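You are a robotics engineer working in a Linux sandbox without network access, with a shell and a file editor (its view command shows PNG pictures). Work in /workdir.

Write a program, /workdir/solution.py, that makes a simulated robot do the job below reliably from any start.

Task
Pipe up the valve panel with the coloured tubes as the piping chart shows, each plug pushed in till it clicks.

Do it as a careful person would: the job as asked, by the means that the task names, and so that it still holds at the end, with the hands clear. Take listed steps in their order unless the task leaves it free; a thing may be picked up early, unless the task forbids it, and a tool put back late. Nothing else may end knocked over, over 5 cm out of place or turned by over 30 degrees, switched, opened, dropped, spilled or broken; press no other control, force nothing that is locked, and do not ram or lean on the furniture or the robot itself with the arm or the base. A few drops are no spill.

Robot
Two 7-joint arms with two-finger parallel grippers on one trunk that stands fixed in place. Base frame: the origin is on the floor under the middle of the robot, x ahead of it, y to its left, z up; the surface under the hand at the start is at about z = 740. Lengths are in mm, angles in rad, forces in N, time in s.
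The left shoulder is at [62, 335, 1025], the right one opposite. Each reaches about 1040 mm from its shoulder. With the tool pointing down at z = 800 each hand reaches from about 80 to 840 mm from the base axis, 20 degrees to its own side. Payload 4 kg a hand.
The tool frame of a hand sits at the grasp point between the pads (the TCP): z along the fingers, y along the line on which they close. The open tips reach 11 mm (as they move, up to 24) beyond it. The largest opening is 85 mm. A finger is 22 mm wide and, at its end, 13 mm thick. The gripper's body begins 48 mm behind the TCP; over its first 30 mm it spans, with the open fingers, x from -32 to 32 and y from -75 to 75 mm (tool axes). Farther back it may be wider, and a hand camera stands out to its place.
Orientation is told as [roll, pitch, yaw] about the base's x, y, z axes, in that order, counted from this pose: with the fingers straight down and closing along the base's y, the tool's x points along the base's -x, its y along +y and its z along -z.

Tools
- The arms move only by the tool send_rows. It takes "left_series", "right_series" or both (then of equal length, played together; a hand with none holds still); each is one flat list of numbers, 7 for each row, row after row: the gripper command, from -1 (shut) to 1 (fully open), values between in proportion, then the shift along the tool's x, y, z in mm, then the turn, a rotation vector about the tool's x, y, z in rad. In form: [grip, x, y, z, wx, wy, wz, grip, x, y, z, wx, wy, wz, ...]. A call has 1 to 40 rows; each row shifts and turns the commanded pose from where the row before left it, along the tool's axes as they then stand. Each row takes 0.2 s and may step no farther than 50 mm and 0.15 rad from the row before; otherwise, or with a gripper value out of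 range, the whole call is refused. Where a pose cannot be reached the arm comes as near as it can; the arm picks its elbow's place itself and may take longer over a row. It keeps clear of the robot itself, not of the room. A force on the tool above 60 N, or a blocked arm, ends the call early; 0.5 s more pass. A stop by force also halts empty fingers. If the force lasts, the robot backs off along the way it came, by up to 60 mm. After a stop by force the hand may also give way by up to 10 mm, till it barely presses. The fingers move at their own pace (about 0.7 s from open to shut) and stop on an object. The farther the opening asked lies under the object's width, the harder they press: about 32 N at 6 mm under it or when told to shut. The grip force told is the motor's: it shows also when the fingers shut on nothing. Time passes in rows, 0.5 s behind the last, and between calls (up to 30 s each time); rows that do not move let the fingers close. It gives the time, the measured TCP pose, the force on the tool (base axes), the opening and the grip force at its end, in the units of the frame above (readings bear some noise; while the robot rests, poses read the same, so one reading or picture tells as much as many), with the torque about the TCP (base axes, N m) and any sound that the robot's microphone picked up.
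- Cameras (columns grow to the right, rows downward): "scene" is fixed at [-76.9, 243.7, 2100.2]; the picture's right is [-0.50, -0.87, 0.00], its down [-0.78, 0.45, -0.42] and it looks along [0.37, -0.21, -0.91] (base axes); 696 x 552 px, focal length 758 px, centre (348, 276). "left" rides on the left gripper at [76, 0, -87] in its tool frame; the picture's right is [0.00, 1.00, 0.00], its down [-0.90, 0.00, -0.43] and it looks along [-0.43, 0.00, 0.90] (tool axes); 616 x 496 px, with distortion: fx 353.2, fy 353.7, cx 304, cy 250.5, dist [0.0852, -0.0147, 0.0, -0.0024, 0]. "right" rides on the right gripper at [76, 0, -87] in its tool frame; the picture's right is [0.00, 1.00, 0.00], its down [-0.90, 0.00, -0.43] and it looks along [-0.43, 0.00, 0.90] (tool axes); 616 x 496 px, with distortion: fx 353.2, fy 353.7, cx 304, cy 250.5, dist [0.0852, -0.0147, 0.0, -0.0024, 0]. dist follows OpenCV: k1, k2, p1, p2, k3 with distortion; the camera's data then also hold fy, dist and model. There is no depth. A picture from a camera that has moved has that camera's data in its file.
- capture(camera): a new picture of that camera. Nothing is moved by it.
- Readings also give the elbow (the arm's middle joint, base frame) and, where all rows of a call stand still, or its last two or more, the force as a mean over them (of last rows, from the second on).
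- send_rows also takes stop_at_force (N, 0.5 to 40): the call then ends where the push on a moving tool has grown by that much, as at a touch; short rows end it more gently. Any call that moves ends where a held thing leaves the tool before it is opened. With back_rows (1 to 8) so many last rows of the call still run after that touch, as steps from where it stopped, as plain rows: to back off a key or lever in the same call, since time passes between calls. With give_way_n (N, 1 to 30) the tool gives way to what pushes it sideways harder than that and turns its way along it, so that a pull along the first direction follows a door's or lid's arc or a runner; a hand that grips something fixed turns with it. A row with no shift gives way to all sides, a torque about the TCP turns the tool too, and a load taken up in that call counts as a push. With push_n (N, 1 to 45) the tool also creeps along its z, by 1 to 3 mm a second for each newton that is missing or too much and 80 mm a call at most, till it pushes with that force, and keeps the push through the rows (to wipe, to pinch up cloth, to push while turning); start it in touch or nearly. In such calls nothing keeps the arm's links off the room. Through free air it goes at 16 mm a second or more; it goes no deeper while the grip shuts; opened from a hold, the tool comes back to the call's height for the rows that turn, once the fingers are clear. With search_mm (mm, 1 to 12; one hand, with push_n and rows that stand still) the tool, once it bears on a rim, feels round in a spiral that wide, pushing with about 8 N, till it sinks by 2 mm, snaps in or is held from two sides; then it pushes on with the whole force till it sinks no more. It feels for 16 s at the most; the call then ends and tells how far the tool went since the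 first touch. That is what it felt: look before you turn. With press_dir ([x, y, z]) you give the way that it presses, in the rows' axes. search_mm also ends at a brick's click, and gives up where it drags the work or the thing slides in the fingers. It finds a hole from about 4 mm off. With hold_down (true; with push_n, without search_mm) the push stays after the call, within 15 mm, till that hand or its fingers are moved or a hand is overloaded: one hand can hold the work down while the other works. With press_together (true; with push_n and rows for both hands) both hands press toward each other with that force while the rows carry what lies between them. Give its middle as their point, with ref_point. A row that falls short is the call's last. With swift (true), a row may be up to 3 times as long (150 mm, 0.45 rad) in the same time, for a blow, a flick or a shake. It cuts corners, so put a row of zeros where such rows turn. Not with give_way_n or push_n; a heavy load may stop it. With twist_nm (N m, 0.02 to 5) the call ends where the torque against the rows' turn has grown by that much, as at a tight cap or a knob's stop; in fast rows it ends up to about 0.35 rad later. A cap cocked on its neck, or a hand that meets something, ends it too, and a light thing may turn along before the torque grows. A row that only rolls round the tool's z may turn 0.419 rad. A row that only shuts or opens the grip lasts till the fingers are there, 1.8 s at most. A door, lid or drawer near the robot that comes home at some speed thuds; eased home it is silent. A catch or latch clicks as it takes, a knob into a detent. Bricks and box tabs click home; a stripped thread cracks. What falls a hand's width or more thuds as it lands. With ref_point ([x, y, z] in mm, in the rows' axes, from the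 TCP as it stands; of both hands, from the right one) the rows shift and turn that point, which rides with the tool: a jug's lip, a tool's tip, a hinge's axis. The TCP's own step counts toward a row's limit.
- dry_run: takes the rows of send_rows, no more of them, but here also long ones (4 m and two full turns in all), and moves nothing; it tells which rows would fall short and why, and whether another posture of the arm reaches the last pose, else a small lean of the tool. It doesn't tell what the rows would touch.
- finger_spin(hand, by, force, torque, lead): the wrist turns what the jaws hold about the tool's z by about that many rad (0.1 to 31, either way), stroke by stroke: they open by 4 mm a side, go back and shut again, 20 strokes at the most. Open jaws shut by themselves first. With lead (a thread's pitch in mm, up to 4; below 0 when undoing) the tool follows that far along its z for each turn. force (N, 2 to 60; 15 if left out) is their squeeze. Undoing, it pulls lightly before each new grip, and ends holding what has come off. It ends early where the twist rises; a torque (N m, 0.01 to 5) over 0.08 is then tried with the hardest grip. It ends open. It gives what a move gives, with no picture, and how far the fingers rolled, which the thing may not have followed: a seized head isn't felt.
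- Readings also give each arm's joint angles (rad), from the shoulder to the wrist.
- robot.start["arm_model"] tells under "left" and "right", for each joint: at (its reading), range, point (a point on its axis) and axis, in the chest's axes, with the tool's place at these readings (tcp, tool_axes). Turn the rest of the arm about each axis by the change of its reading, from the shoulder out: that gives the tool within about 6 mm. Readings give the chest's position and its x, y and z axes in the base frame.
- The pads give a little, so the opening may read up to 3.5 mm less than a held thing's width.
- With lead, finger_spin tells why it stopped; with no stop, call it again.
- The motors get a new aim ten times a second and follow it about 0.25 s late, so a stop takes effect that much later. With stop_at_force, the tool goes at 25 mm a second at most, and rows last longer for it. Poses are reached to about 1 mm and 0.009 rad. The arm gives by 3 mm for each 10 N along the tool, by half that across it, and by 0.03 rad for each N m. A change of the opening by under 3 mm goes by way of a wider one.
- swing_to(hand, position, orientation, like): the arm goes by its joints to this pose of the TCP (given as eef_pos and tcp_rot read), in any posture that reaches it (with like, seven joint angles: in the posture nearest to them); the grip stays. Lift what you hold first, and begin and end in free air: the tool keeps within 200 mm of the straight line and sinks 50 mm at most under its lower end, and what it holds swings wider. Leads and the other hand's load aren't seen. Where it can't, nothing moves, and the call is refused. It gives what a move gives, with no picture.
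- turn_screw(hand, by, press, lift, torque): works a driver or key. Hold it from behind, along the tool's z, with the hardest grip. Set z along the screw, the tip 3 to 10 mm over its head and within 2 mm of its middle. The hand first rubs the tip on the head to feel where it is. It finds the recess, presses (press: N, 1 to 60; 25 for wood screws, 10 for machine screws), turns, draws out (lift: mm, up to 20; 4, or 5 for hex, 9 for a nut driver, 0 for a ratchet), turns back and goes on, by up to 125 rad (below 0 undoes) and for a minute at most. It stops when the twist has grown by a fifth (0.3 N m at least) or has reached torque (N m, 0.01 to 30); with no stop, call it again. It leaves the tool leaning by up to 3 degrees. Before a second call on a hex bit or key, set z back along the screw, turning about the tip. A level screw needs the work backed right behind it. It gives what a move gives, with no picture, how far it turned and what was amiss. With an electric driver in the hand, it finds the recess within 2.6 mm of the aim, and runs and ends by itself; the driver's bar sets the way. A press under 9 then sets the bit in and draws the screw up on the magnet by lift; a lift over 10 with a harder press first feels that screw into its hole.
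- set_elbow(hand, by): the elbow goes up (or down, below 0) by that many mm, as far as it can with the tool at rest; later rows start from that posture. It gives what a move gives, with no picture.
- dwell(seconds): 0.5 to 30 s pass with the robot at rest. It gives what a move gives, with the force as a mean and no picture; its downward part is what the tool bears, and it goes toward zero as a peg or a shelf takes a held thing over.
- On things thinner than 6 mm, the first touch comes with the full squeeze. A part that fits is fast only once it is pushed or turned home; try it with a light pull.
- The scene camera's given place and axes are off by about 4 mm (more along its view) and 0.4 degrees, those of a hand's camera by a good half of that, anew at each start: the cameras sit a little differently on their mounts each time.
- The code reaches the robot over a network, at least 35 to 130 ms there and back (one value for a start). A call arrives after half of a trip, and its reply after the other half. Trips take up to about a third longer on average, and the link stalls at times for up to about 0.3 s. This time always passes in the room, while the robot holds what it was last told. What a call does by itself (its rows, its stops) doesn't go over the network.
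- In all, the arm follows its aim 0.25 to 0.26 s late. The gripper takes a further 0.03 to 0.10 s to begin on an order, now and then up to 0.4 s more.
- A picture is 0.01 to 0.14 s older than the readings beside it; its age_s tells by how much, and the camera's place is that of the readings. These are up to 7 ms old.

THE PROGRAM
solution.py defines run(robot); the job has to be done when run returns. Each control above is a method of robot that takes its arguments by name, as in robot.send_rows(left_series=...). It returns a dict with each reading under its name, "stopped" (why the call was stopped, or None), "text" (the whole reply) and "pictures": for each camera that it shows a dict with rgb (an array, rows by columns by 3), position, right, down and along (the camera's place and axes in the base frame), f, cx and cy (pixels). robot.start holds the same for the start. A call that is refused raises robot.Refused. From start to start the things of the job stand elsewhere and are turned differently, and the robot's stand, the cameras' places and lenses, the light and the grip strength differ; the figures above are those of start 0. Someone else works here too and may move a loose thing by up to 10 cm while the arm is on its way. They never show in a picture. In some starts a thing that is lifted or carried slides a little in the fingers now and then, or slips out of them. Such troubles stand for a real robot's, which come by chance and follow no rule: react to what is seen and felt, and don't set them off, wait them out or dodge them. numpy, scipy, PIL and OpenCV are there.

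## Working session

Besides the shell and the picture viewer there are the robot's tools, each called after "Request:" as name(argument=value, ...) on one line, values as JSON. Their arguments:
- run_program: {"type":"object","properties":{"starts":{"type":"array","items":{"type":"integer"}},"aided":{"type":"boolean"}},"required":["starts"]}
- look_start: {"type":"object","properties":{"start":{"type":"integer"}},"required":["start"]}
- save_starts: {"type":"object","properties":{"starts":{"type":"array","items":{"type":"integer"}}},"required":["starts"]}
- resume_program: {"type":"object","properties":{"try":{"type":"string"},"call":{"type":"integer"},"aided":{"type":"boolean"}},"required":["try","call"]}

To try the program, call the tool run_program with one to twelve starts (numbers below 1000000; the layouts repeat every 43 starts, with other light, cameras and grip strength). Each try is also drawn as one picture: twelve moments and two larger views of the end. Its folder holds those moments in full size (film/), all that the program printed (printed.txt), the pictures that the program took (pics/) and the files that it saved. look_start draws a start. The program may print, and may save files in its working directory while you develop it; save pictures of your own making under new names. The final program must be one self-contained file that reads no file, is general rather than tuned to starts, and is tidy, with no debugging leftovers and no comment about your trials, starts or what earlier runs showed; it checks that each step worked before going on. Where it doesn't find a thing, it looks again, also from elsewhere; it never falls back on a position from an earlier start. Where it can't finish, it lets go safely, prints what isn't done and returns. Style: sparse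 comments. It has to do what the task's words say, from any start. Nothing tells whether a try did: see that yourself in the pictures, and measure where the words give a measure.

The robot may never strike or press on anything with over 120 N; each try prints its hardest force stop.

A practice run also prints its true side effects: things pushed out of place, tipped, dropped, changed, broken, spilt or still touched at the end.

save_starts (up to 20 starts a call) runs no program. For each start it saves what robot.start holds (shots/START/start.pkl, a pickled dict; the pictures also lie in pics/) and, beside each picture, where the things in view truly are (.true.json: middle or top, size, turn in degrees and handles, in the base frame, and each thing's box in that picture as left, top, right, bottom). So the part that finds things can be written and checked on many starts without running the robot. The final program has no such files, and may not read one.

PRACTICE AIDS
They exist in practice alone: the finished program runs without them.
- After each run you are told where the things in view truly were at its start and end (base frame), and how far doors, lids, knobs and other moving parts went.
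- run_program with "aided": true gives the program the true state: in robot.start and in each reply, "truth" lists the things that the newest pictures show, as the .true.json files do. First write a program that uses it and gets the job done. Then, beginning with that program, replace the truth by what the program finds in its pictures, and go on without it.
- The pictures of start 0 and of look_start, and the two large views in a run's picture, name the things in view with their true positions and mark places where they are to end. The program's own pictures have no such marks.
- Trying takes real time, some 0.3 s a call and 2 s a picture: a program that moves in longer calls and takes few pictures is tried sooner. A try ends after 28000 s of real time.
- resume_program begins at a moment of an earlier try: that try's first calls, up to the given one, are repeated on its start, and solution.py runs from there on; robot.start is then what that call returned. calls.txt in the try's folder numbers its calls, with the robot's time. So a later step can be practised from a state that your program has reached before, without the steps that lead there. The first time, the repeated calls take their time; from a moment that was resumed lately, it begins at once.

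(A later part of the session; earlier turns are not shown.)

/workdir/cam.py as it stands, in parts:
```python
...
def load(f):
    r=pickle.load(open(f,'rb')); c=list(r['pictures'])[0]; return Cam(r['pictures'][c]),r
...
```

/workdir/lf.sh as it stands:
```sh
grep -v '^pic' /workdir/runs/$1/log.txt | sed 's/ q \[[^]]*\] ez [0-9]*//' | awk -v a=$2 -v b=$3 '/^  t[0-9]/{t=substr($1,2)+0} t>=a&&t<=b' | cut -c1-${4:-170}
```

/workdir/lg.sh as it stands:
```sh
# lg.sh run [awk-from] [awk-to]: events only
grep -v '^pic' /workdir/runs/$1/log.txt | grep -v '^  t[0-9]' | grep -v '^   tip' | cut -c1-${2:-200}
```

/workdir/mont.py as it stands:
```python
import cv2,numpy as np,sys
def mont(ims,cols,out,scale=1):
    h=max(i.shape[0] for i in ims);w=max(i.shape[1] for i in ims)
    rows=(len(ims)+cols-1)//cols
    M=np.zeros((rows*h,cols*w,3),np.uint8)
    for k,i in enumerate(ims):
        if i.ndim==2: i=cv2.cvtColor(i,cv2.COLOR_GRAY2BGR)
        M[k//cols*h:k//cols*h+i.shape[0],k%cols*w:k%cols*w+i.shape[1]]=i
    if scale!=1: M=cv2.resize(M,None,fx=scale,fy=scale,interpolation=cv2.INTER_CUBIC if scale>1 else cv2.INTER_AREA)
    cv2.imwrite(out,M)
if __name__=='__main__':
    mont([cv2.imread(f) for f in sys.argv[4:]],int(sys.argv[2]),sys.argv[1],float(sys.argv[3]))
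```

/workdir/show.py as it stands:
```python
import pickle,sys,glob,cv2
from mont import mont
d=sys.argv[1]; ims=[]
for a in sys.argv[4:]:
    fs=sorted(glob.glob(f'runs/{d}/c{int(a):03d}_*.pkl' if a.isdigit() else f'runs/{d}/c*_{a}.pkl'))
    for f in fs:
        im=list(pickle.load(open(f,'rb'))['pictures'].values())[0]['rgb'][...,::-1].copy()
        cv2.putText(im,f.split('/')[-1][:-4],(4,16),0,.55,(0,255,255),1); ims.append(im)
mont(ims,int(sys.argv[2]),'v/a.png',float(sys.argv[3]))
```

```bash
cd /workdir && sh lg.sh 017_start2 170 | head -70; ls runs/017_start2/*.pkl | awk -F/ '{print $3}' | sed -n 40,100p | tr '\n' ' '
```

```text
panel [648.25, -15.08, -0.0] [0.14, -0.54, -1.51, 0.04, 0.17, 0.17] [0.49, 1.26, 1.78, -0.01, 0.08, 0.09] [5, 4]
=== TUBE 6 red t75
plugs [0.0, 446.13, -178.47, 268.0] [0.02, 480.37, 108.52, 88.0] [inf, 526.64, -55.42, 260.0] [inf, 580.1, 227.42, 76.0] pinch
close [445.89, -176.79, 746.5] -93.67 [0.91, 0.76] cost 0.03 TRUE [0.1, -0.2, -0.5] tilt 90
touch 0.09
hanging [494.02, 40.69, 816.72] 0.8 [0.72, 0.84] [0.0, 0.6] TRUE [-0.0, -0.7, 0.3] tilt 3
hanging [494.06, 41.03, 816.45] 0.8 [0.71, 0.86] [0.0, 0.69] TRUE [-0.1, -1.0, 0.5] tilt 3
hanging [494.05, 41.02, 816.39] 0.8 [0.72, 0.86] [0.0, 0.7] TRUE [-0.0, -1.0, 0.6] tilt 3
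gauge tip [1.19, -2.54, 10.82] grip [0.5, -0.06, 28.57] turn 2 [[3.6, 1.8, 1], [0.7, -0.2, 5]] [0.83, 0.86, 0.0, 0.67] TRUE [-0.2, 0.7, -0.3] tilt 1
gauge tip [-0.19, -0.76, 8.97] grip [-0.41, 0.35, 28.29] turn 2 [[1.0, 0.8, 1], [0.6, -0.3, 5]] [0.85, 0.81, 0.0, 0.64] TRUE [0.3, 0.8, -0.5] tilt 1
INSERT left ['heard: snap']
gauge tip [2.95, -1.65, 16.23] grip [3.11, -0.15, 26.61] turn 2 [[-1.5, -1.4, 1], [0.7, 0.5, 1]] [0.91, 0.83, 0.22, 0.67] TRUE [0.2, 0.7, -0.7] tilt 0
gauge tip [0.59, -1.21, 9.3] grip [2.19, -1.21, 25.64] turn 2 [[-0.3, -0.3, 1], [0.6, 0.5, 1]] [0.93, 0.82, 0.15, 0.58] TRUE [-0.6, 1.2, -0.8] tilt 0
INSERT right []
gauge tip [0.29, 0.07, 12.77] grip [1.32, -1.36, 25.33] turn 2 [[-0.0, 1.1, 1], [0.7, 0.6, 1]] [0.92, 0.81, 0.16, 0.64] TRUE [-0.3, 0.8, -0.3] tilt 0
INSERT right ['heard: snap']
=== TUBE 5 red t211
plugs [inf, 525.64, -55.42, 260.0] pinch
plugs [inf, 525.64, -54.42, 260.0] [inf, 579.1, 227.42, 76.0] pinch [0.01, 534.25, -10.97]
touch 1.28
pinch [534.25, -12.97, 746.5] 3.4
hanging [491.21, 65.73, 811.84] 0.5 [0.52, 0.83] [0.0, 0.53] TRUE [-20.2, 63.3, -65.8] tilt 90
hanging [488.33, 83.88, 812.89] 0.55 [0.69, 0.93] [0.0, 0.77] TRUE [-17.3, 45.1, -66.9] tilt 90
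hanging [488.65, 82.09, 812.57] 0.55 [0.65, 0.92] [0.0, 0.76] TRUE [-17.7, 46.9, -66.6] tilt 90
SOUND t260 heard: thud
hanging [486.01, -1.28, 821.72] 0.73 [0.82, 0.77] [0.59, 0.0] TRUE [-35.0, -36.7, -75.7] tilt 90
hanging [488.43, 0.69, 823.33] 0.76 [0.88, 0.58] [0.72, 0.0] TRUE [-37.4, -38.7, -77.3] tilt 90
hanging [488.42, 0.7, 823.33] 0.76 [0.88, 0.58] [0.72, 0.0] TRUE [-37.4, -38.7, -77.3] tilt 90
gauge tip [-1.3, 7.6, 14.09] grip [7.91, -1.05, 21.68] turn 5 [[4.9, 4.3, 1], [0.8, -2.3, 1]] [0.92, 0.83, 0.47, 0.66] TRUE [2.0, -61.7, -27.5] tilt 0
gauge tip [-0.46, 0.36, 8.68] grip [7.57, -2.58, 22.21] turn 7 [[3.7, 1.5, 1], [0.9, -2.5, 1]] [0.92, 0.81, 0.33, 0.64] TRUE [1.5, -56.3, -22.2] tilt 0
INSERT left ['heard: snap']
gauge tip [0.53, -0.8, 12.67] grip [4.45, -0.55, 24.08] turn 2 [[1.4, -1.9, 1], [1.5, 1.1, 1]] [0.94, 0.87, 0.65, 0.57] TRUE [-0.6, -55.3, -26.2] tilt 1
INSERT right ['heard: snap']
=== TUBE 3 blue t362
plugs [0.0, 451.13, -39.47, 268.0] [0.0, 522.1, -155.37, 284.0] [0.0, 449.13, 249.52, 92.0] [0.1, 470.88, 129.51, 96.0] pinch
close [451.78, -40.22, 746.5] -92.71 [0.87, 0.73] cost 0.03 TRUE [-0.8, 2.2, -0.5] tilt 90
touch -0.51
hanging [495.57, 41.02, 820.06] 0.8 [0.75, 0.77] [0.01, 0.58] TRUE [0.4, -1.0, -0.1] tilt 1
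hanging [495.68, 40.87, 819.42] 0.81 [0.76, 0.79] [0.0, 0.68] TRUE [0.3, -0.9, 0.6] tilt 1
hanging [495.69, 40.85, 819.4] 0.8 [0.75, 0.79] [0.0, 0.68] TRUE [0.3, -0.8, 0.6] tilt 1
gauge tip [-0.71, -1.94, 14.86] grip [-2.96, 1.44, 25.8] turn 1 [[1.7, 1.3, 1], [-2.2, 0.0, 1]] [0.84, 0.82, 0.0, 0.54] TRUE [-0.5, 1.1, -0.4] tilt 1
gauge tip [-0.34, -0.46, 8.45] grip [-2.51, -1.04, 26.04] turn 1 [[1.0, 2.3, 1], [-2.2, -0.1, 1]] [0.83, 0.81, 0.0, 0.36] TRUE [0.2, 1.7, 0.1] tilt 1
INSERT left ['heard: snap']
gauge tip [1.67, -1.45, 14.03] grip [3.03, -1.44, 26.23] turn 2 [[0.9, -0.7, 1], [2.1, 0.3, 1]] [0.91, 0.79, 0.42, 0.58] TRUE [-0.9, 1.4, -0.5] tilt 2
gauge tip [1.1, 0.26, 8.39] grip [2.32, -1.4, 26.84] turn 2 [[1.6, -1.9, 1], [2.1, 0.3, 1]] [0.9, 0.78, 0.12, 0.52] TRUE [-1.4, 0.7, 0.1] tilt 2
INSERT right ['heard: snap']
=== TUBE 4 blue t488
plugs [0.0, 522.1, -156.37, 284.0] [0.0, 470.88, 129.51, 96.0] pinch
close [522.26, -154.88, 746.5] -77.41 [0.88, 0.75] cost 0.03 TRUE [-0.3, 0.9, -0.5] tilt 90
touch 0.29
hanging [493.0, 42.51, 822.77] 0.75 [0.63, 0.8] [0.01, 0.71] TRUE [-1.0, -0.5, 0.2] tilt 2
hanging [492.94, 43.01, 821.96] 0.77 [0.63, 0.83] [0.0, 0.73] TRUE [-0.9, -1.0, 1.0] tilt 2
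hanging [492.95, 43.01, 821.88] 0.77 [0.63, 0.83] [0.0, 0.73] TRUE [-1.0, -1.0, 1.1] tilt 2
gauge tip [-2.27, 0.0, 14.37] grip [0.02, -0.94, 25.93] turn 0 [[0.2, -1.8, 1], [-1.9, -0.7, 1]] [0.76, 0.59, 0.0, 0.48] TRUE [1.9, 0.1, 0.1] tilt 1
gauge tip [1.27, -0.29, 9.33] grip [0.62, -2.76, 27.66] turn 0 [[1.8, 1.1, 1], [-1.8, -0.7, 1]] [0.85, 0.6, 0.0, 0.37] TRUE [1.3, 0.4, 0.2] tilt 1
INSERT left ['heard: snap']
STOP t571 stopped in row 12 (left hand): the arm was blocked (hand on the other arm); the commanded pose is now the measured one
SETBACK t571 a move did not get there [24.8, 14.0]
SOUND t604 heard: pop
hanging [470.97, 63.87, 820.78] 0.82 [0.65, 0.62] [0.0, 0.0] TRUE [-2.0, -1.9, 6.2] tilt 30
hanging [470.98, 64.02, 820.65] 0.83 [0.66, 0.62] [0.0, 0.0] TRUE [-2.0, -2.0, 6.3] tilt 30
hanging [470.96, 63.93, 820.64] 0.83 [0.66, 0.62] [0.0, 0.0] TRUE [-2.0, -1.9, 6.4] tilt 30
hanging [470.98, 63.94, 820.7] 0.83 [0.66, 0.62] [0.0, 0.0] TRUE [-2.0, -1.9, 6.3] tilt 30
hanging [470.99, 64.0, 820.7] 0.83 [0.66, 0.62] [0.0, 0.0] TRUE [-2.0, -2.0, 6.3] tilt 30
SETBACK t623 no plug hangs still under the hand [15.1, 43.8]
hanging [468.66, 61.75, 821.11] 0.78 [0.65, 0.62] [0.0, 0.0] TRUE [-2.7, -2.8, 5.9] tilt 30
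hanging [468.66, 61.7, 821.01] 0.8 [0.65, 0.62] [0.0, 0.0] TRUE [-2.7, -2.7, 6.0] tilt 30
hanging [468.64, 61.75, 821.1] 0.8 [0.65, 0.62] [0.0, 0.0] TRUE [-2.6, -2.8, 5.9] tilt 30
hanging [468.66, 61.71, 821.08] 0.8 [0.65, 0.62] [0.0, 0.0] TRUE [-2.7, -2.7, 5.9] tilt 30
hanging [468.64, 61.69, 821.05] 0.8 [0.65, 0.62] [0.0, 0.0] TRUE [-2.6, -2.7, 6.0] tilt 30
c040_right_h.pkl c041_left_h.pkl c042_right_h.pkl c043_left_h.pkl c044_right_h.pkl c045_left_h.pkl c046_right_h.pkl c047_right_b.pkl c048_left_g.pkl c049_right_g.pkl c050_left_g.pkl c051_right_g.pkl c052_left_b.pkl c053_right_g.pkl c054_left_g.pkl c055_right_d.pkl c056_left_t.pkl c057_left_p.pkl c058_left_h.pkl c059_right_h.pkl c060_left_h.pkl c061_right_h.pkl c062_left_h.pkl c063_right_h.pkl c064_right_b.pkl c065_left_g.pkl c066_right_g.pkl c067_left_g.pkl c068_right_g.pkl c069_left_b.pkl c070_right_g.pkl c071_left_g.pkl c072_right_g.pkl c073_left_g.pkl c074_right_d.pkl c075_left_t.pkl c076_left_p.pkl c077_left_h.pkl c078_right_h.pkl c079_left_h.pkl c080_right_h.pkl c081_left_h.pkl c082_right_h.pkl c083_right_b.pkl c084_left_g.pkl c085_right_g.pkl c086_left_g.pkl c087_right_g.pkl c088_scene_x.pkl c089_left_h.pkl c090_right_h.pkl c091_left_h.pkl c092_right_h.pkl c093_left_h.pkl c094_right_h.pkl c095_left_h.pkl c096_right_h.pkl c097_left_h.pkl c098_right_h.pkl c099_scene_x.pkl c100_left_h.pkl 
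```

```bash
cd /workdir && python3 show.py 017_start2 3 0.75 81 82 88 89 90 99; ls runs/017_start2 | grep -v pkl; sh lg.sh 017_start11 170 | head -24;  sh lg.sh 017_start7 170 | grep -v hanging | head -50
```

```text
calls.txt
film
film.png
log.txt
pics
printed.txt
solution.py
panel [661.63, -9.85, -0.01] [1.29, 0.53, 1.39, -0.25, 0.11, 0.02] [-0.24, -2.49, 4.47, 0.09, 0.02, 0.05] [5, 4]
=== TUBE 6 red t81
plugs [inf, 551.75, -159.82, 272.0] [inf, 574.75, 9.18, 88.0] [inf, 548.75, 129.18, 88.0] [inf, 581.0, -278.8, 276.0] pinch
plugs [inf, 550.51, -157.82, 268.0] [inf, 581.0, -278.8, 276.0] [inf, 548.75, 127.18, 88.0] [inf, 573.51, 8.18, 92.0] pinch [0.0, 577.63, -235.32]
NOREACH left [578.0, -235.0, 764.0] [-90.0, 0.0] left hand would fall short: row 2, 3, 4, 5, 6, 7, 8, 9, 10, 11 (row 2: the arm would meet the other arm; short by 11.0 mm
NOREACH left [578.0, -247.0, 764.0] [-90.0, 0.0] left hand would fall short: row 2, 3, 4, 5, 6, 7, 8, 9, 10, 11 (row 2: the arm would meet the other arm; short by 13.0 mm
touch -0.1
pinch [539.63, 38.68, 746.5] 2.6
hanging [518.15, 15.61, 871.84] 0.81 [0.9, 0.77] [0.0, 0.62] TRUE [55.8, -6.6, -125.8] tilt 90
hanging [518.71, 10.13, 872.01] 0.77 [0.88, 0.82] [0.0, 0.75] TRUE [55.3, -1.1, -126.0] tilt 90
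hanging [519.02, 10.47, 871.94] 0.8 [0.9, 0.82] [0.0, 0.77] TRUE [55.0, -1.5, -125.9] tilt 90
SOUND t138 heard: thud
hanging [482.55, 89.04, 821.46] 0.87 [0.8, 0.72] [0.25, 0.03] TRUE [-54.6, 14.0, -75.5] tilt 90
hanging [483.13, 87.63, 821.21] 0.86 [0.8, 0.73] [0.26, 0.03] TRUE [-55.1, 15.4, -75.2] tilt 90
hanging [483.02, 87.55, 821.19] 0.86 [0.8, 0.73] [0.27, 0.04] TRUE [-55.0, 15.4, -75.2] tilt 90
hanging [483.03, 87.55, 821.19] 0.86 [0.8, 0.73] [0.26, 0.03] TRUE [-55.0, 15.4, -75.2] tilt 90
hanging [483.02, 87.66, 821.11] 0.86 [0.8, 0.73] [0.26, 0.02] TRUE [-55.0, 15.3, -75.1] tilt 90
SETBACK t162 no plug hangs still under the hand [44.4, 13.2]
hanging [483.27, 86.51, 820.72] 0.87 [0.79, 0.72] [0.24, 0.03] TRUE [-55.3, 16.5, -74.7] tilt 90
hanging [483.27, 86.51, 820.78] 0.86 [0.8, 0.72] [0.24, 0.03] TRUE [-55.3, 16.5, -74.8] tilt 90
hanging [483.25, 86.47, 820.8] 0.86 [0.8, 0.72] [0.25, 0.04] TRUE [-55.3, 16.5, -74.8] tilt 90
hanging [483.27, 86.49, 820.84] 0.86 [0.8, 0.72] [0.25, 0.03] TRUE [-55.3, 16.5, -74.8] tilt 90
hanging [483.3, 86.53, 820.74] 0.86 [0.8, 0.73] [0.23, 0.03] TRUE [-55.3, 16.5, -74.7] tilt 90
SETBACK t191 no plug hangs still under the hand [44.4, 13.2]
panel [582.9, 12.35, -0.01] [1.42, 0.64, -4.78, 0.25, -0.0, -0.07] [1.71, 1.99, 0.81, -0.11, 0.14, 0.04] [5, 4]
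=== TUBE 6 red t74
plugs [0.0, 427.54, -157.5, 264.0] [0.0, 450.27, 131.46, 84.0] [inf, 467.3, -4.47, 260.0] pinch
close [426.93, -156.56, 746.5] -94.74 [0.9, 0.75] cost 0.03 TRUE [1.1, -0.4, -0.5] tilt 90
touch -0.71
gauge tip [-1.63, 0.51, 14.15] grip [1.51, -1.85, 27.21] turn 3 [[1.7, 0.0, 1], [-1.7, -0.6, 5]] [0.8, 0.78, 0.0, 0.77] TRUE [1.6, -0.2, -0.7] tilt 1
INSERT left ['heard: snap']
gauge tip [0.05, -0.99, 15.32] grip [2.2, 1.06, 26.27] turn 4 [[2.3, 0.4, 1], [1.1, -0.6, 1]] [0.9, 0.82, 0.37, 0.64] TRUE [-1.6, -0.3, 0.3] tilt 1
gauge tip [0.64, -0.62, 8.92] grip [2.0, 1.0, 26.08] turn 7 [[-2.3, 0.2, 5], [1.2, -0.7, 1]] [0.9, 0.81, 0.14, 0.51] TRUE [-1.6, 0.5, 0.6] tilt 6
INSERT right []
INSERT right ['heard: snap']
=== TUBE 5 red t206
plugs [inf, 468.3, -3.47, 260.0] pinch
plugs [inf, 518.52, 277.43, 80.0] [inf, 468.3, -4.47, 260.0] pinch [0.0, 512.91, 246.98]
touch -0.6
pinch [510.91, 244.98, 746.5] 2.5
SOUND t279 heard: thud
gauge tip [-2.15, -0.24, 8.02] grip [6.06, -2.75, 26.77] turn 0 [[3.8, 1.5, 1], [1.5, -1.4, 7]] [0.9, 0.75, 0.6, 0.7] TRUE [2.4, -56.4, -21.5] tilt 0
gauge tip [-0.1, -0.09, 8.96] grip [7.9, -1.41, 28.31] turn 0 [[1.5, 3.3, 1], [1.5, -1.4, 7]] [0.93, 0.75, 0.69, 0.7] TRUE [0.4, -56.7, -22.5] tilt 0
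INSERT left ['heard: snap']
gauge tip [5.99, -3.27, 10.91] grip [0.92, -0.24, 31.02] turn 1 [[-0.4, -0.5, 1], [1.1, 1.3, 1]] [0.91, 0.87, 0.0, 0.64] TRUE [-6.7, -52.7, -24.4] tilt 1
gauge tip [0.35, -0.76, 8.38] grip [-0.54, -0.48, 32.15] turn 1 [[3.0, 0.1, 1], [1.1, 1.3, 1]] [0.87, 0.82, 0.0, 0.46] TRUE [-1.0, -55.3, -21.9] tilt 1
INSERT right ['heard: snap']
=== TUBE 3 blue t389
plugs [0.0, 353.03, -67.52, 272.0] [0.02, 337.54, -148.5, 264.0] [0.16, 371.79, 221.48, 92.0] [0.22, 312.83, 137.31, 108.0] pinch
close [352.29, -67.63, 746.5] -88.81 [0.92, 0.72] cost 0.03 TRUE [1.7, 0.6, -0.5] tilt 90
touch -1.21
SOUND t413 heard: thud
gauge tip [-2.22, -1.06, 11.58] grip [1.6, -2.18, 29.25] turn 2 [[-0.2, 2.5, 1], [0.1, 0.2, 1]] [0.8, 0.82, 0.0, 0.77] TRUE [1.7, 0.3, -0.1] tilt 3
gauge tip [2.97, -1.81, 9.35] grip [-0.24, 1.38, 30.91] turn 4 [[-3.6, 3.9, 8], [0.2, 0.2, 1]] [0.82, 0.65, 0.01, 0.77] TRUE [-2.6, 3.6, -0.8] tilt 3
gauge tip [-3.32, 2.14, 7.79] grip [0.69, -2.29, 30.01] turn 6 [[-0.4, 0.4, 1], [0.1, 0.3, 1]] [0.67, 0.8, 0.0, 0.69] TRUE [1.8, 2.1, -0.3] tilt 5
INSERT left ['heard: snap']
gauge tip [1.7, -0.02, 13.57] grip [4.0, -0.01, 24.95] turn 2 [[-1.4, 0.2, 1], [1.1, 1.4, 1]] [0.79, 0.81, 0.31, 0.59] TRUE [-0.9, 0.0, -0.1] tilt 2
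INSERT right ['heard: snap']
=== TUBE 4 blue t513
plugs [0.0, 372.82, 197.62, 152.0] [0.19, 332.23, 106.23, 140.0] pinch
close [371.64, 199.03, 746.5] 153.3 [0.86, 0.66] cost 0.03 TRUE [1.4, -1.0, 0.5] tilt 91
touch 0.29
gauge tip [-0.51, 1.05, 14.15] grip [1.2, -2.33, 24.81] turn 2 [[0.0, -0.7, 1], [-0.4, 0.6, 1]] [0.89, 0.68, 0.0, 0.64] TRUE [2.1, 0.2, 0.4] tilt 1
INSERT left ['heard: snap']
STOP t595 stopped in row 12 (left hand): the arm was blocked (hand on the other arm); the commanded pose is now the measured one
SETBACK t595 a move did not get there [25.3, 13.2]
SOUND t628 heard: pop
SETBACK t646 no plug hangs still under the hand [13.3, 44.1]
SETBACK t668 no plug hangs still under the hand [12.9, 44.1]
SETBACK t690 no plug hangs still under the hand [12.9, 44.1]
SETBACK t712 no plug hangs still under the hand [12.9, 44.1]
SETBACK t734 no plug hangs still under the hand [12.9, 44.1]
SETBACK t756 no plug hangs still under the hand [12.9, 44.1]
SETBACK t778 no plug hangs still under the hand [12.9, 44.1]
```

View /workdir/v/a.png

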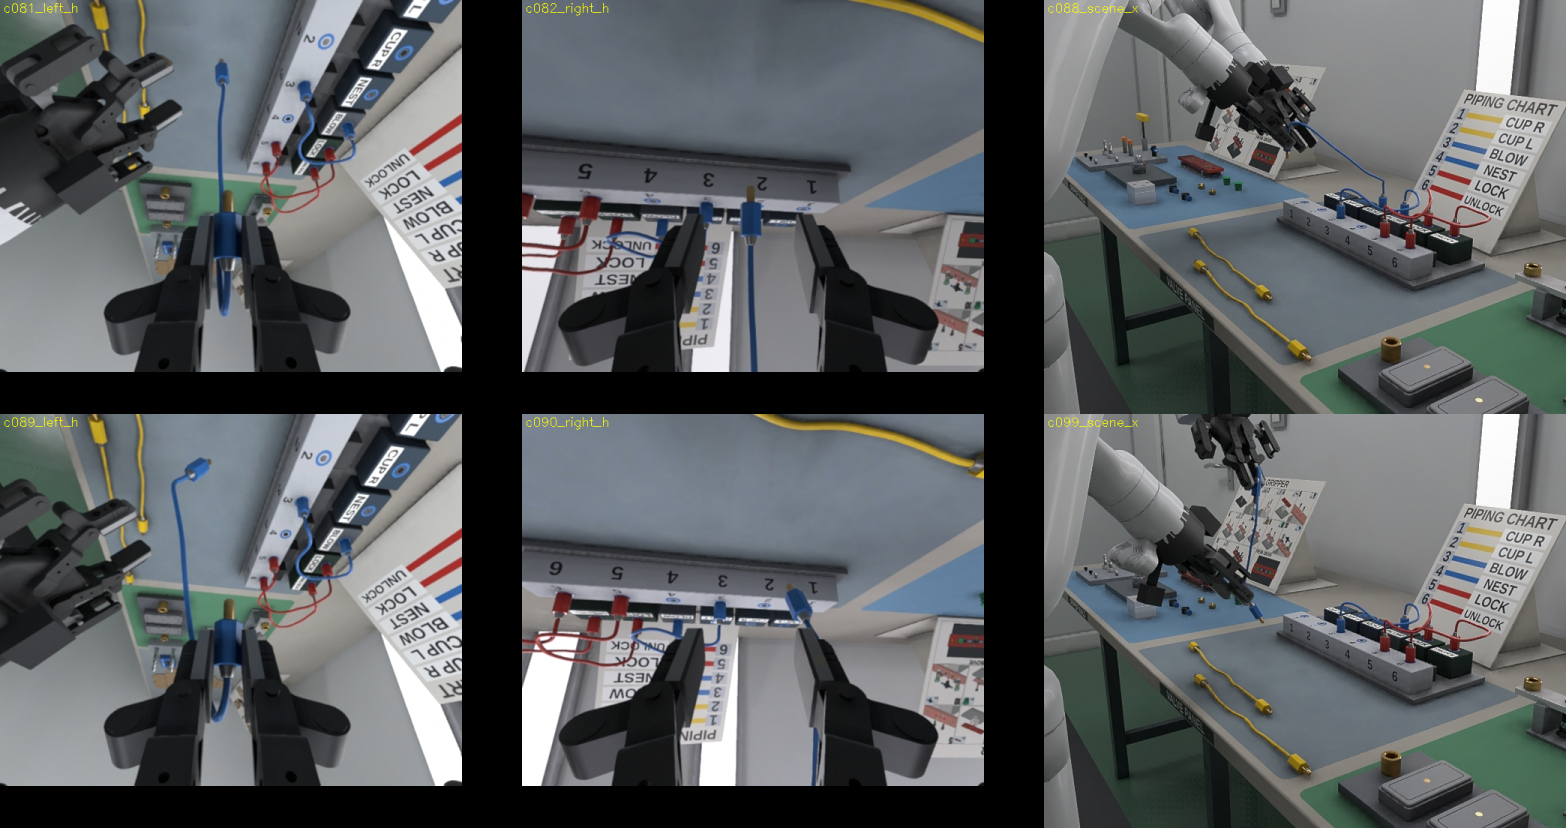

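```bash
cd /workdir && sh lf.sh 017_start7 389 432 200 | cut -c1-150; grep -n 'pic\|TUBE\|thud' runs/017_start7/log.txt | sed -n '/TUBE 3/,/TUBE 4/p' | cut -d: -f2 | tr '\n' ' '
```

```text
  t389.0 l [473.0, 72.2, 1029.8] [-76, 45] F [0.7, -0.4, -1.1] o 26.0
=== TUBE 3 blue t389
  t393.6 l [378.6, 15.6, 1089.5] [-181, 0] F [0.5, -0.5, -0.1] o 26.0
  t394.7 l [378.5, 15.5, 1089.3] [-181, 0] F [-0.05, 0.0, 0.02] o 26.0
plugs [0.0, 353.03, -67.52, 272.0] [0.02, 337.54, -148.5, 264.0] [0.16, 371.79, 221.48, 92.0] [0.22, 312.83, 137.31, 108.0] pinch
  t400.3 l [350.1, -3.6, 834.2] [-268, -45] F [-0.5, 0.5, 0.4] o 26.0
  t401.4 l [350.2, -3.6, 834.6] [-268, -45] F [-0.1, 0.16, -0.42] o 26.0
close [352.29, -67.63, 746.5] -88.81 [0.92, 0.72] cost 0.03 TRUE [1.7, 0.6, -0.5] tilt 90
  t403.5 l [353.6, -47.7, 780.8] [-269, -45] F [0.4, -0.1, 0.1] o 26.0
  t405.5 l [350.6, -46.4, 763.6] [-269, -45] F [-0.2, 0.0, 0.8] o 26.0 stopped in row 6 (left hand): the force on the tool changed by as much as was a
touch -1.21
  t406.2 l [351.5, -48.3, 766.0] [-269, -45] F [0.0, 0.6, 0.0] o 26.0
  t407.2 l [351.6, -48.3, 766.2] [-269, -45] F [0.1, -0.22, -0.05] o 14.7
  t409.2 l [351.7, -47.4, 826.5] [-269, -45] F [-0.4, 0.7, -0.7] o 14.7
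SOUND t413 heard: thud
  t413.0 l [367.5, 151.2, 1040.3] [-269, -12] F [-0.3, 0.9, -0.5] o 14.7 heard: thud
  t420.5 l [423.0, 138.8, 1042.5] [-81, 33] F [0.6, -0.7, -0.6] o 14.7
  t424.9 r [336.2, 44.9, 886.8] [9, 45] F [0.3, -0.2, 0.1] o 43.5
  t426.4 l [423.1, 138.8, 1042.4] [-81, 33] F [0.19, 0.09, -0.25] o 14.7
hanging [429.49, 72.36, 816.62] 0.75 [0.63, 0.76] [0.0, 0.61] TRUE [0.5, -1.4, 1.4] tilt 1
  t428.6 r [365.5, 61.8, 853.4] [9, 45] F [0.2, 0.0, -0.4] o 43.5
  t429.6 l [423.1, 138.8, 1042.4] [-81, 33] F [0.16, 0.01, -0.25] o 14.7
hanging [429.6, 72.59, 817.07] 0.76 [0.64, 0.81] [0.0, 0.7] TRUE [0.4, -1.6, 0.9] tilt 1
  t431.6 l [423.1, 138.8, 1042.4] [-81, 33] F [0.07, 0.13, -0.14] o 14.7
hanging [429.58, 72.59, 817.1] 0.76 [0.63, 0.8] [0.0, 0.7] TRUE [0.4, -1.6, 0.9] tilt 1
=== TUBE 3 blue t389 pic c086_left_t pic c087_left_p SOUND t413 heard   t413.0 l [367.5, 151.2, 1040.3] [-269, -12] F [-0.3, 0.9, -0.5] o 14.7 q [-0.7, 0.2, -1.2, 1.8, 0.1, 1.2, 1.0] ez 1437 heard pic c088_left_h pic c089_right_h pic c090_left_h pic c091_right_h pic c092_left_h pic c093_right_h pic c094_right_b pic c095_left_g pic c096_right_g pic c097_left_g pic c098_right_g pic c099_left_g pic c100_right_g pic c101_left_b pic c102_right_g pic c103_left_g pic c104_right_d === TUBE 4 blue t513 
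```

```bash
cd /workdir && python3 show.py 017_start7 3 0.75 86 88 105 97 98 104
```

```text
(no output)
```

View /workdir/v/a.png

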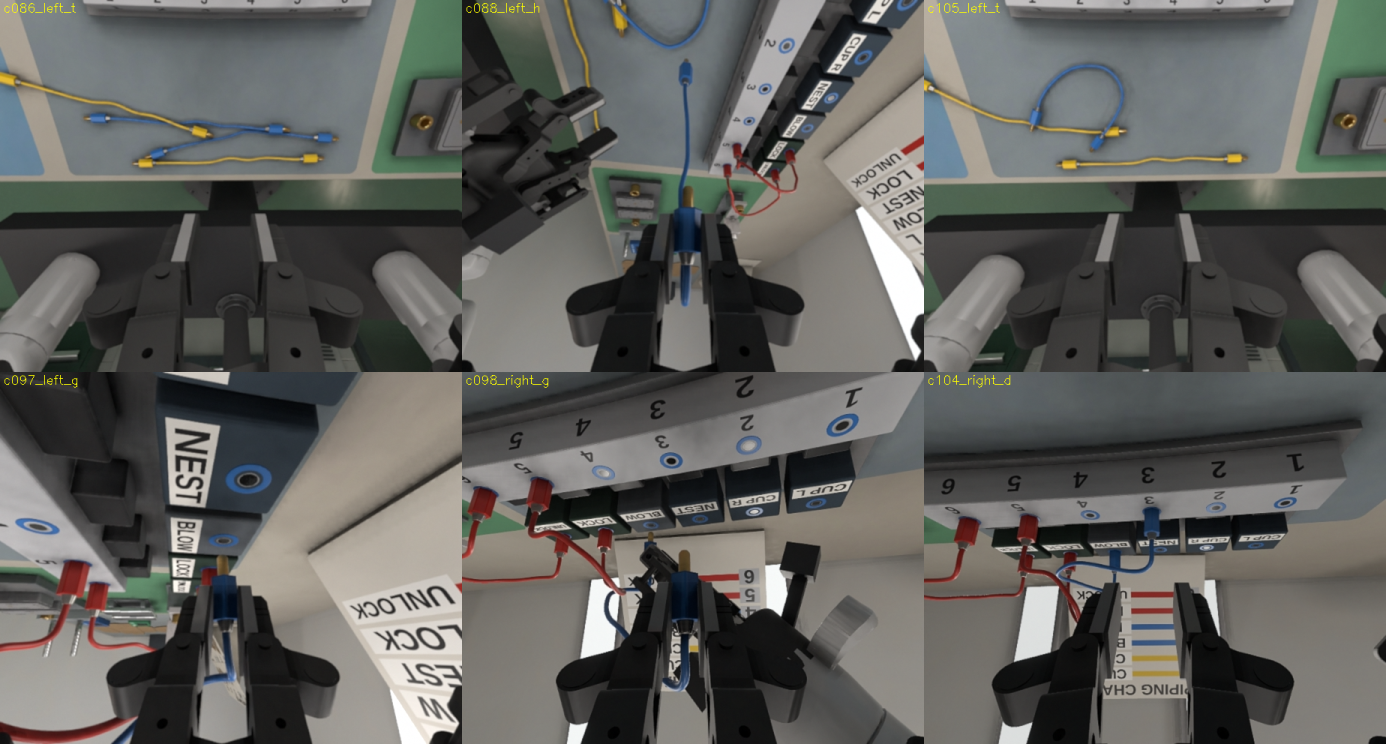

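```bash
cd /workdir && python3 show.py 017_start7 3 0.6 t; cp v/a.png v/b.png; python3 - <<'E'
import pickle,glob,cv2
from mont import mont
ims=[]
for s in (1,2,7,8,11,13):
    f=sorted(glob.glob(f'runs/017_start{s}/c*_t.pkl'))[0]
    im=list(pickle.load(open(f,'rb'))['pictures'].values())[0]['rgb'][:270,:,::-1].copy(); cv2.putText(im,str(s),(4,16),0,.55,(0,255,255),1); ims.append(im)
for f in sorted(glob.glob('runs/017_start7/c*_t.pkl'))[1:4]:
    ims.append(list(pickle.load(open(f,'rb'))['pictures'].values())[0]['rgb'][:270,:,::-1].copy())
mont(ims,3,'v/a.png',0.85)
E
ls runs/012_start5 | head -30
```

```text
c01_left_s.pkl
c01_left_s.png
c02_left_s.pkl
c02_left_s.png
c03_left_s.pkl
c03_left_s.png
c04_left_s.pkl
c04_left_s.png
c05_left_s.pkl
c05_left_s.png
c06_left_a.pkl
c06_left_a.png
c07_left_g.pkl
c07_left_g.png
c08_left_g.pkl
c08_left_g.png
c09_left_g.pkl
c09_left_g.png
c10_left_g.pkl
c10_left_g.png
c11_left_g.pkl
c11_left_g.png
c12_left_g.pkl
c12_left_g.png
c13_left_e.pkl
c13_left_e.png
c14_left_a.pkl
c14_left_a.png
c15_left_g.pkl
c15_left_g.png
```

View /workdir/v/a.png

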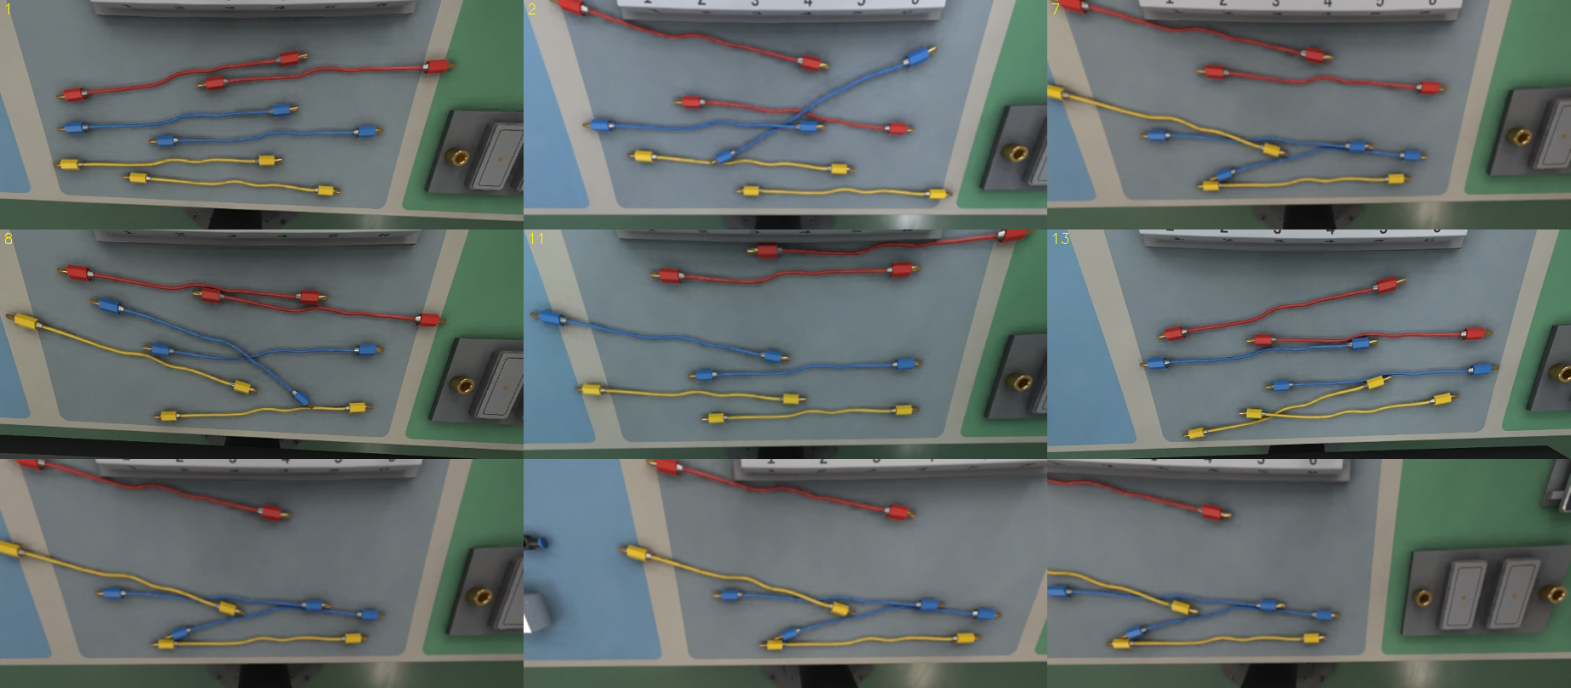

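```bash
cd /workdir && python3 - <<'E'
import pickle,glob
r=pickle.load(open('runs/017_start2/c089_left_h.pkl','rb'))
print([t for t in r['truth'] if 'plug' in t['name']][:4]); print([t['name'] for t in r['truth']])
print(r.keys())
import numpy as np
s=pickle.load(open('shots/0/start.pkl','rb'))
for h in ('left','right'): print([j['range'] for j in s['arm_model'][h]['joints']] if 'joints' in s['arm_model'][h] else s['arm_model'][h].keys())
E
grep -h '^  t.* r ' runs/017_start2/log.txt | cut -c1-150 | sed -n '3,12p;20,30p'; nproc
```

```text
[{'name': 'yellow plug', 'centre': [355.0, 35.0, 746.0], 'size': [13.0, 15.0, 41.0], 'yaw': -109.0, 'tilt': 90, 'foot_top_z': [740.0, 753.0]}, {'name': 'yellow plug', 'centre': [349.0, -251.0, 746.0], 'size': [13.0, 15.0, 41.0], 'yaw': -122.0, 'tilt': 90, 'foot_top_z': [740.0, 753.0]}, {'name': 'yellow plug', 'centre': [407.0, 185.0, 746.0], 'size': [13.0, 15.0, 41.0], 'yaw': 13.0, 'tilt': 90, 'foot_top_z': [740.0, 753.0]}, {'name': 'yellow plug', 'centre': [389.0, -102.0, 746.0], 'size': [13.0, 15.0, 41.0], 'yaw': 170.0, 'tilt': 90, 'foot_top_z': [740.0, 753.0]}]
['yellow tube', 'yellow plug', 'yellow plug', 'yellow tube', 'yellow plug', 'yellow plug', 'blue tube', 'blue plug', 'blue plug', 'blue tube', 'blue plug', 'blue plug', 'red tube', 'red plug', 'red plug', 'red tube']
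dict_keys(['stopped', 'text', 'taken', 'truth', 'pictures', 'state', 'mount', 'white', 'ports', 'grip'])
  t52.4 r [621.8, -44.1, 940.6] [-91, -15] F [0.7, 0.0, 0.1] o 26.1 q [0.3, 0.8, -0.1, 1.1, -0.2, 1.2, 1.2] ez 1325
  t57.3 r [591.0, -43.3, 869.2] [-171, -35] F [-0.6, -0.3, 0.1] o 26.1 q [1.0, 0.7, 0.6, 1.9, -0.5, 0.1, 0.0] ez 1354
  t64.5 r [622.3, -14.6, 970.1] [-11, 0] F [-0.1, 0.0, 0.0] o 26.1 q [0.4, 0.9, -0.4, 0.7, 0.3, 1.6, 2.3] ez 1279
  t68.0 r [580.0, -14.7, 856.2] [-11, 35] F [0.5, -0.5, -0.5] o 26.1 q [0.9, 0.7, 0.1, 1.7, 0.9, 0.6, 1.4] ez 1341
  t71.5 r [580.5, -14.3, 1029.7] [-11, 35] F [0.0, -0.5, -0.2] o 26.1 q [0.7, 0.5, -0.1, 1.4, 0.7, 0.9, 1.8] ez 1394
  t74.9 r [503.2, -330.9, 1081.2] [-40, 20] F [0.2, -0.1, -0.5] o 26.1 q [0.2, 0.1, 0.0, 1.6, 0.3, 1.1, 2.2] ez 1441
  t113.6 r [403.0, 14.4, 885.6] [10, 45] F [-0.8, -0.5, -0.1] o 43.9 q [0.9, 0.5, -0.4, 2.2, 1.7, 0.8, 0.6] ez 1385
  t117.2 r [430.7, 28.7, 853.4] [10, 45] F [0.0, 0.0, 0.6] o 43.9 q [0.9, 0.7, -0.3, 2.1, 1.8, 0.8, 0.6] ez 1358
  t122.6 r [479.2, 40.1, 836.5] [10, 45] F [-0.7, -0.4, 0.6] o 43.9 q [0.8, 0.7, -0.3, 2.0, 1.9, 0.8, 0.6] ez 1338
  t123.8 r [479.2, 40.3, 836.8] [10, 45] F [-0.05, -0.32, 0.05] o 13.0 q [0.8, 0.7, -0.3, 2.0, 1.9, 0.8, 0.6] ez 1338
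  t174.6 r [586.2, -147.2, 827.0] [-20, 45] F [-0.07, 0.03, -0.31] o 13.0 q [0.6, 0.8, -0.1, 2.0, 1.7, 0.7, 0.6] ez 1332
  t175.9 r [586.0, -148.0, 825.8] [-20, 45] F [-0.99, -0.2, 3.04] o 13.0 q [0.6, 0.8, -0.1, 2.0, 1.7, 0.7, 0.6] ez 1329
  t177.3 r [586.2, -147.9, 825.6] [-20, 45] F [-2.48, -0.8, 8.38] o 13.0 q [0.6, 0.8, -0.1, 2.0, 1.7, 0.7, 0.6] ez 1332
  t178.6 r [586.0, -147.9, 825.5] [-20, 46] F [-0.33, 0.06, 10.12] o 12.9 q [0.6, 0.8, -0.1, 2.0, 1.7, 0.7, 0.6] ez 1330
  t179.8 r [583.8, -147.7, 826.3] [-20, 45] F [0.38, 0.32, 0.92] o 12.9 q [0.6, 0.8, -0.1, 2.0, 1.7, 0.7, 0.6] ez 1332
  t181.1 r [583.8, -147.4, 834.7] [-20, 45] F [-0.2, 0.3, -0.4] o 12.9 q [0.6, 0.7, -0.1, 2.0, 1.7, 0.7, 0.6] ez 1337
  t181.9 r [586.8, -147.8, 838.1] [-20, 45] F [1.1, 0.6, -0.3] o 12.9 q [0.6, 0.7, -0.1, 2.0, 1.6, 0.7, 0.7] ez 1341
  t184.0 r [585.6, -148.4, 834.5] [-20, 45] F [0.8, -1.1, 0.2] o 12.9 q [0.6, 0.7, -0.1, 2.0, 1.7, 0.7, 0.6] ez 1337
  t185.8 r [585.7, -148.8, 825.6] [-20, 45] F [0.07, 0.21, 0.0] o 12.9 q [0.6, 0.8, -0.1, 2.0, 1.7, 0.7, 0.6] ez 1335
  t187.1 r [586.1, -149.5, 824.3] [-20, 45] F [0.19, 0.06, 0.3] o 12.9 q [0.6, 0.8, -0.1, 2.0, 1.7, 0.7, 0.6] ez 1333
  t188.4 r [586.8, -149.1, 820.5] [-20, 45] F [-0.64, -2.33, 2.83] o 12.9 q [0.6, 0.8, -0.1, 2.0, 1.7, 0.7, 0.6] ez 1329
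2Traceback (most recent call last):
  File "<stdin>", line 7, in <module>
KeyError: 'arm_model'
```

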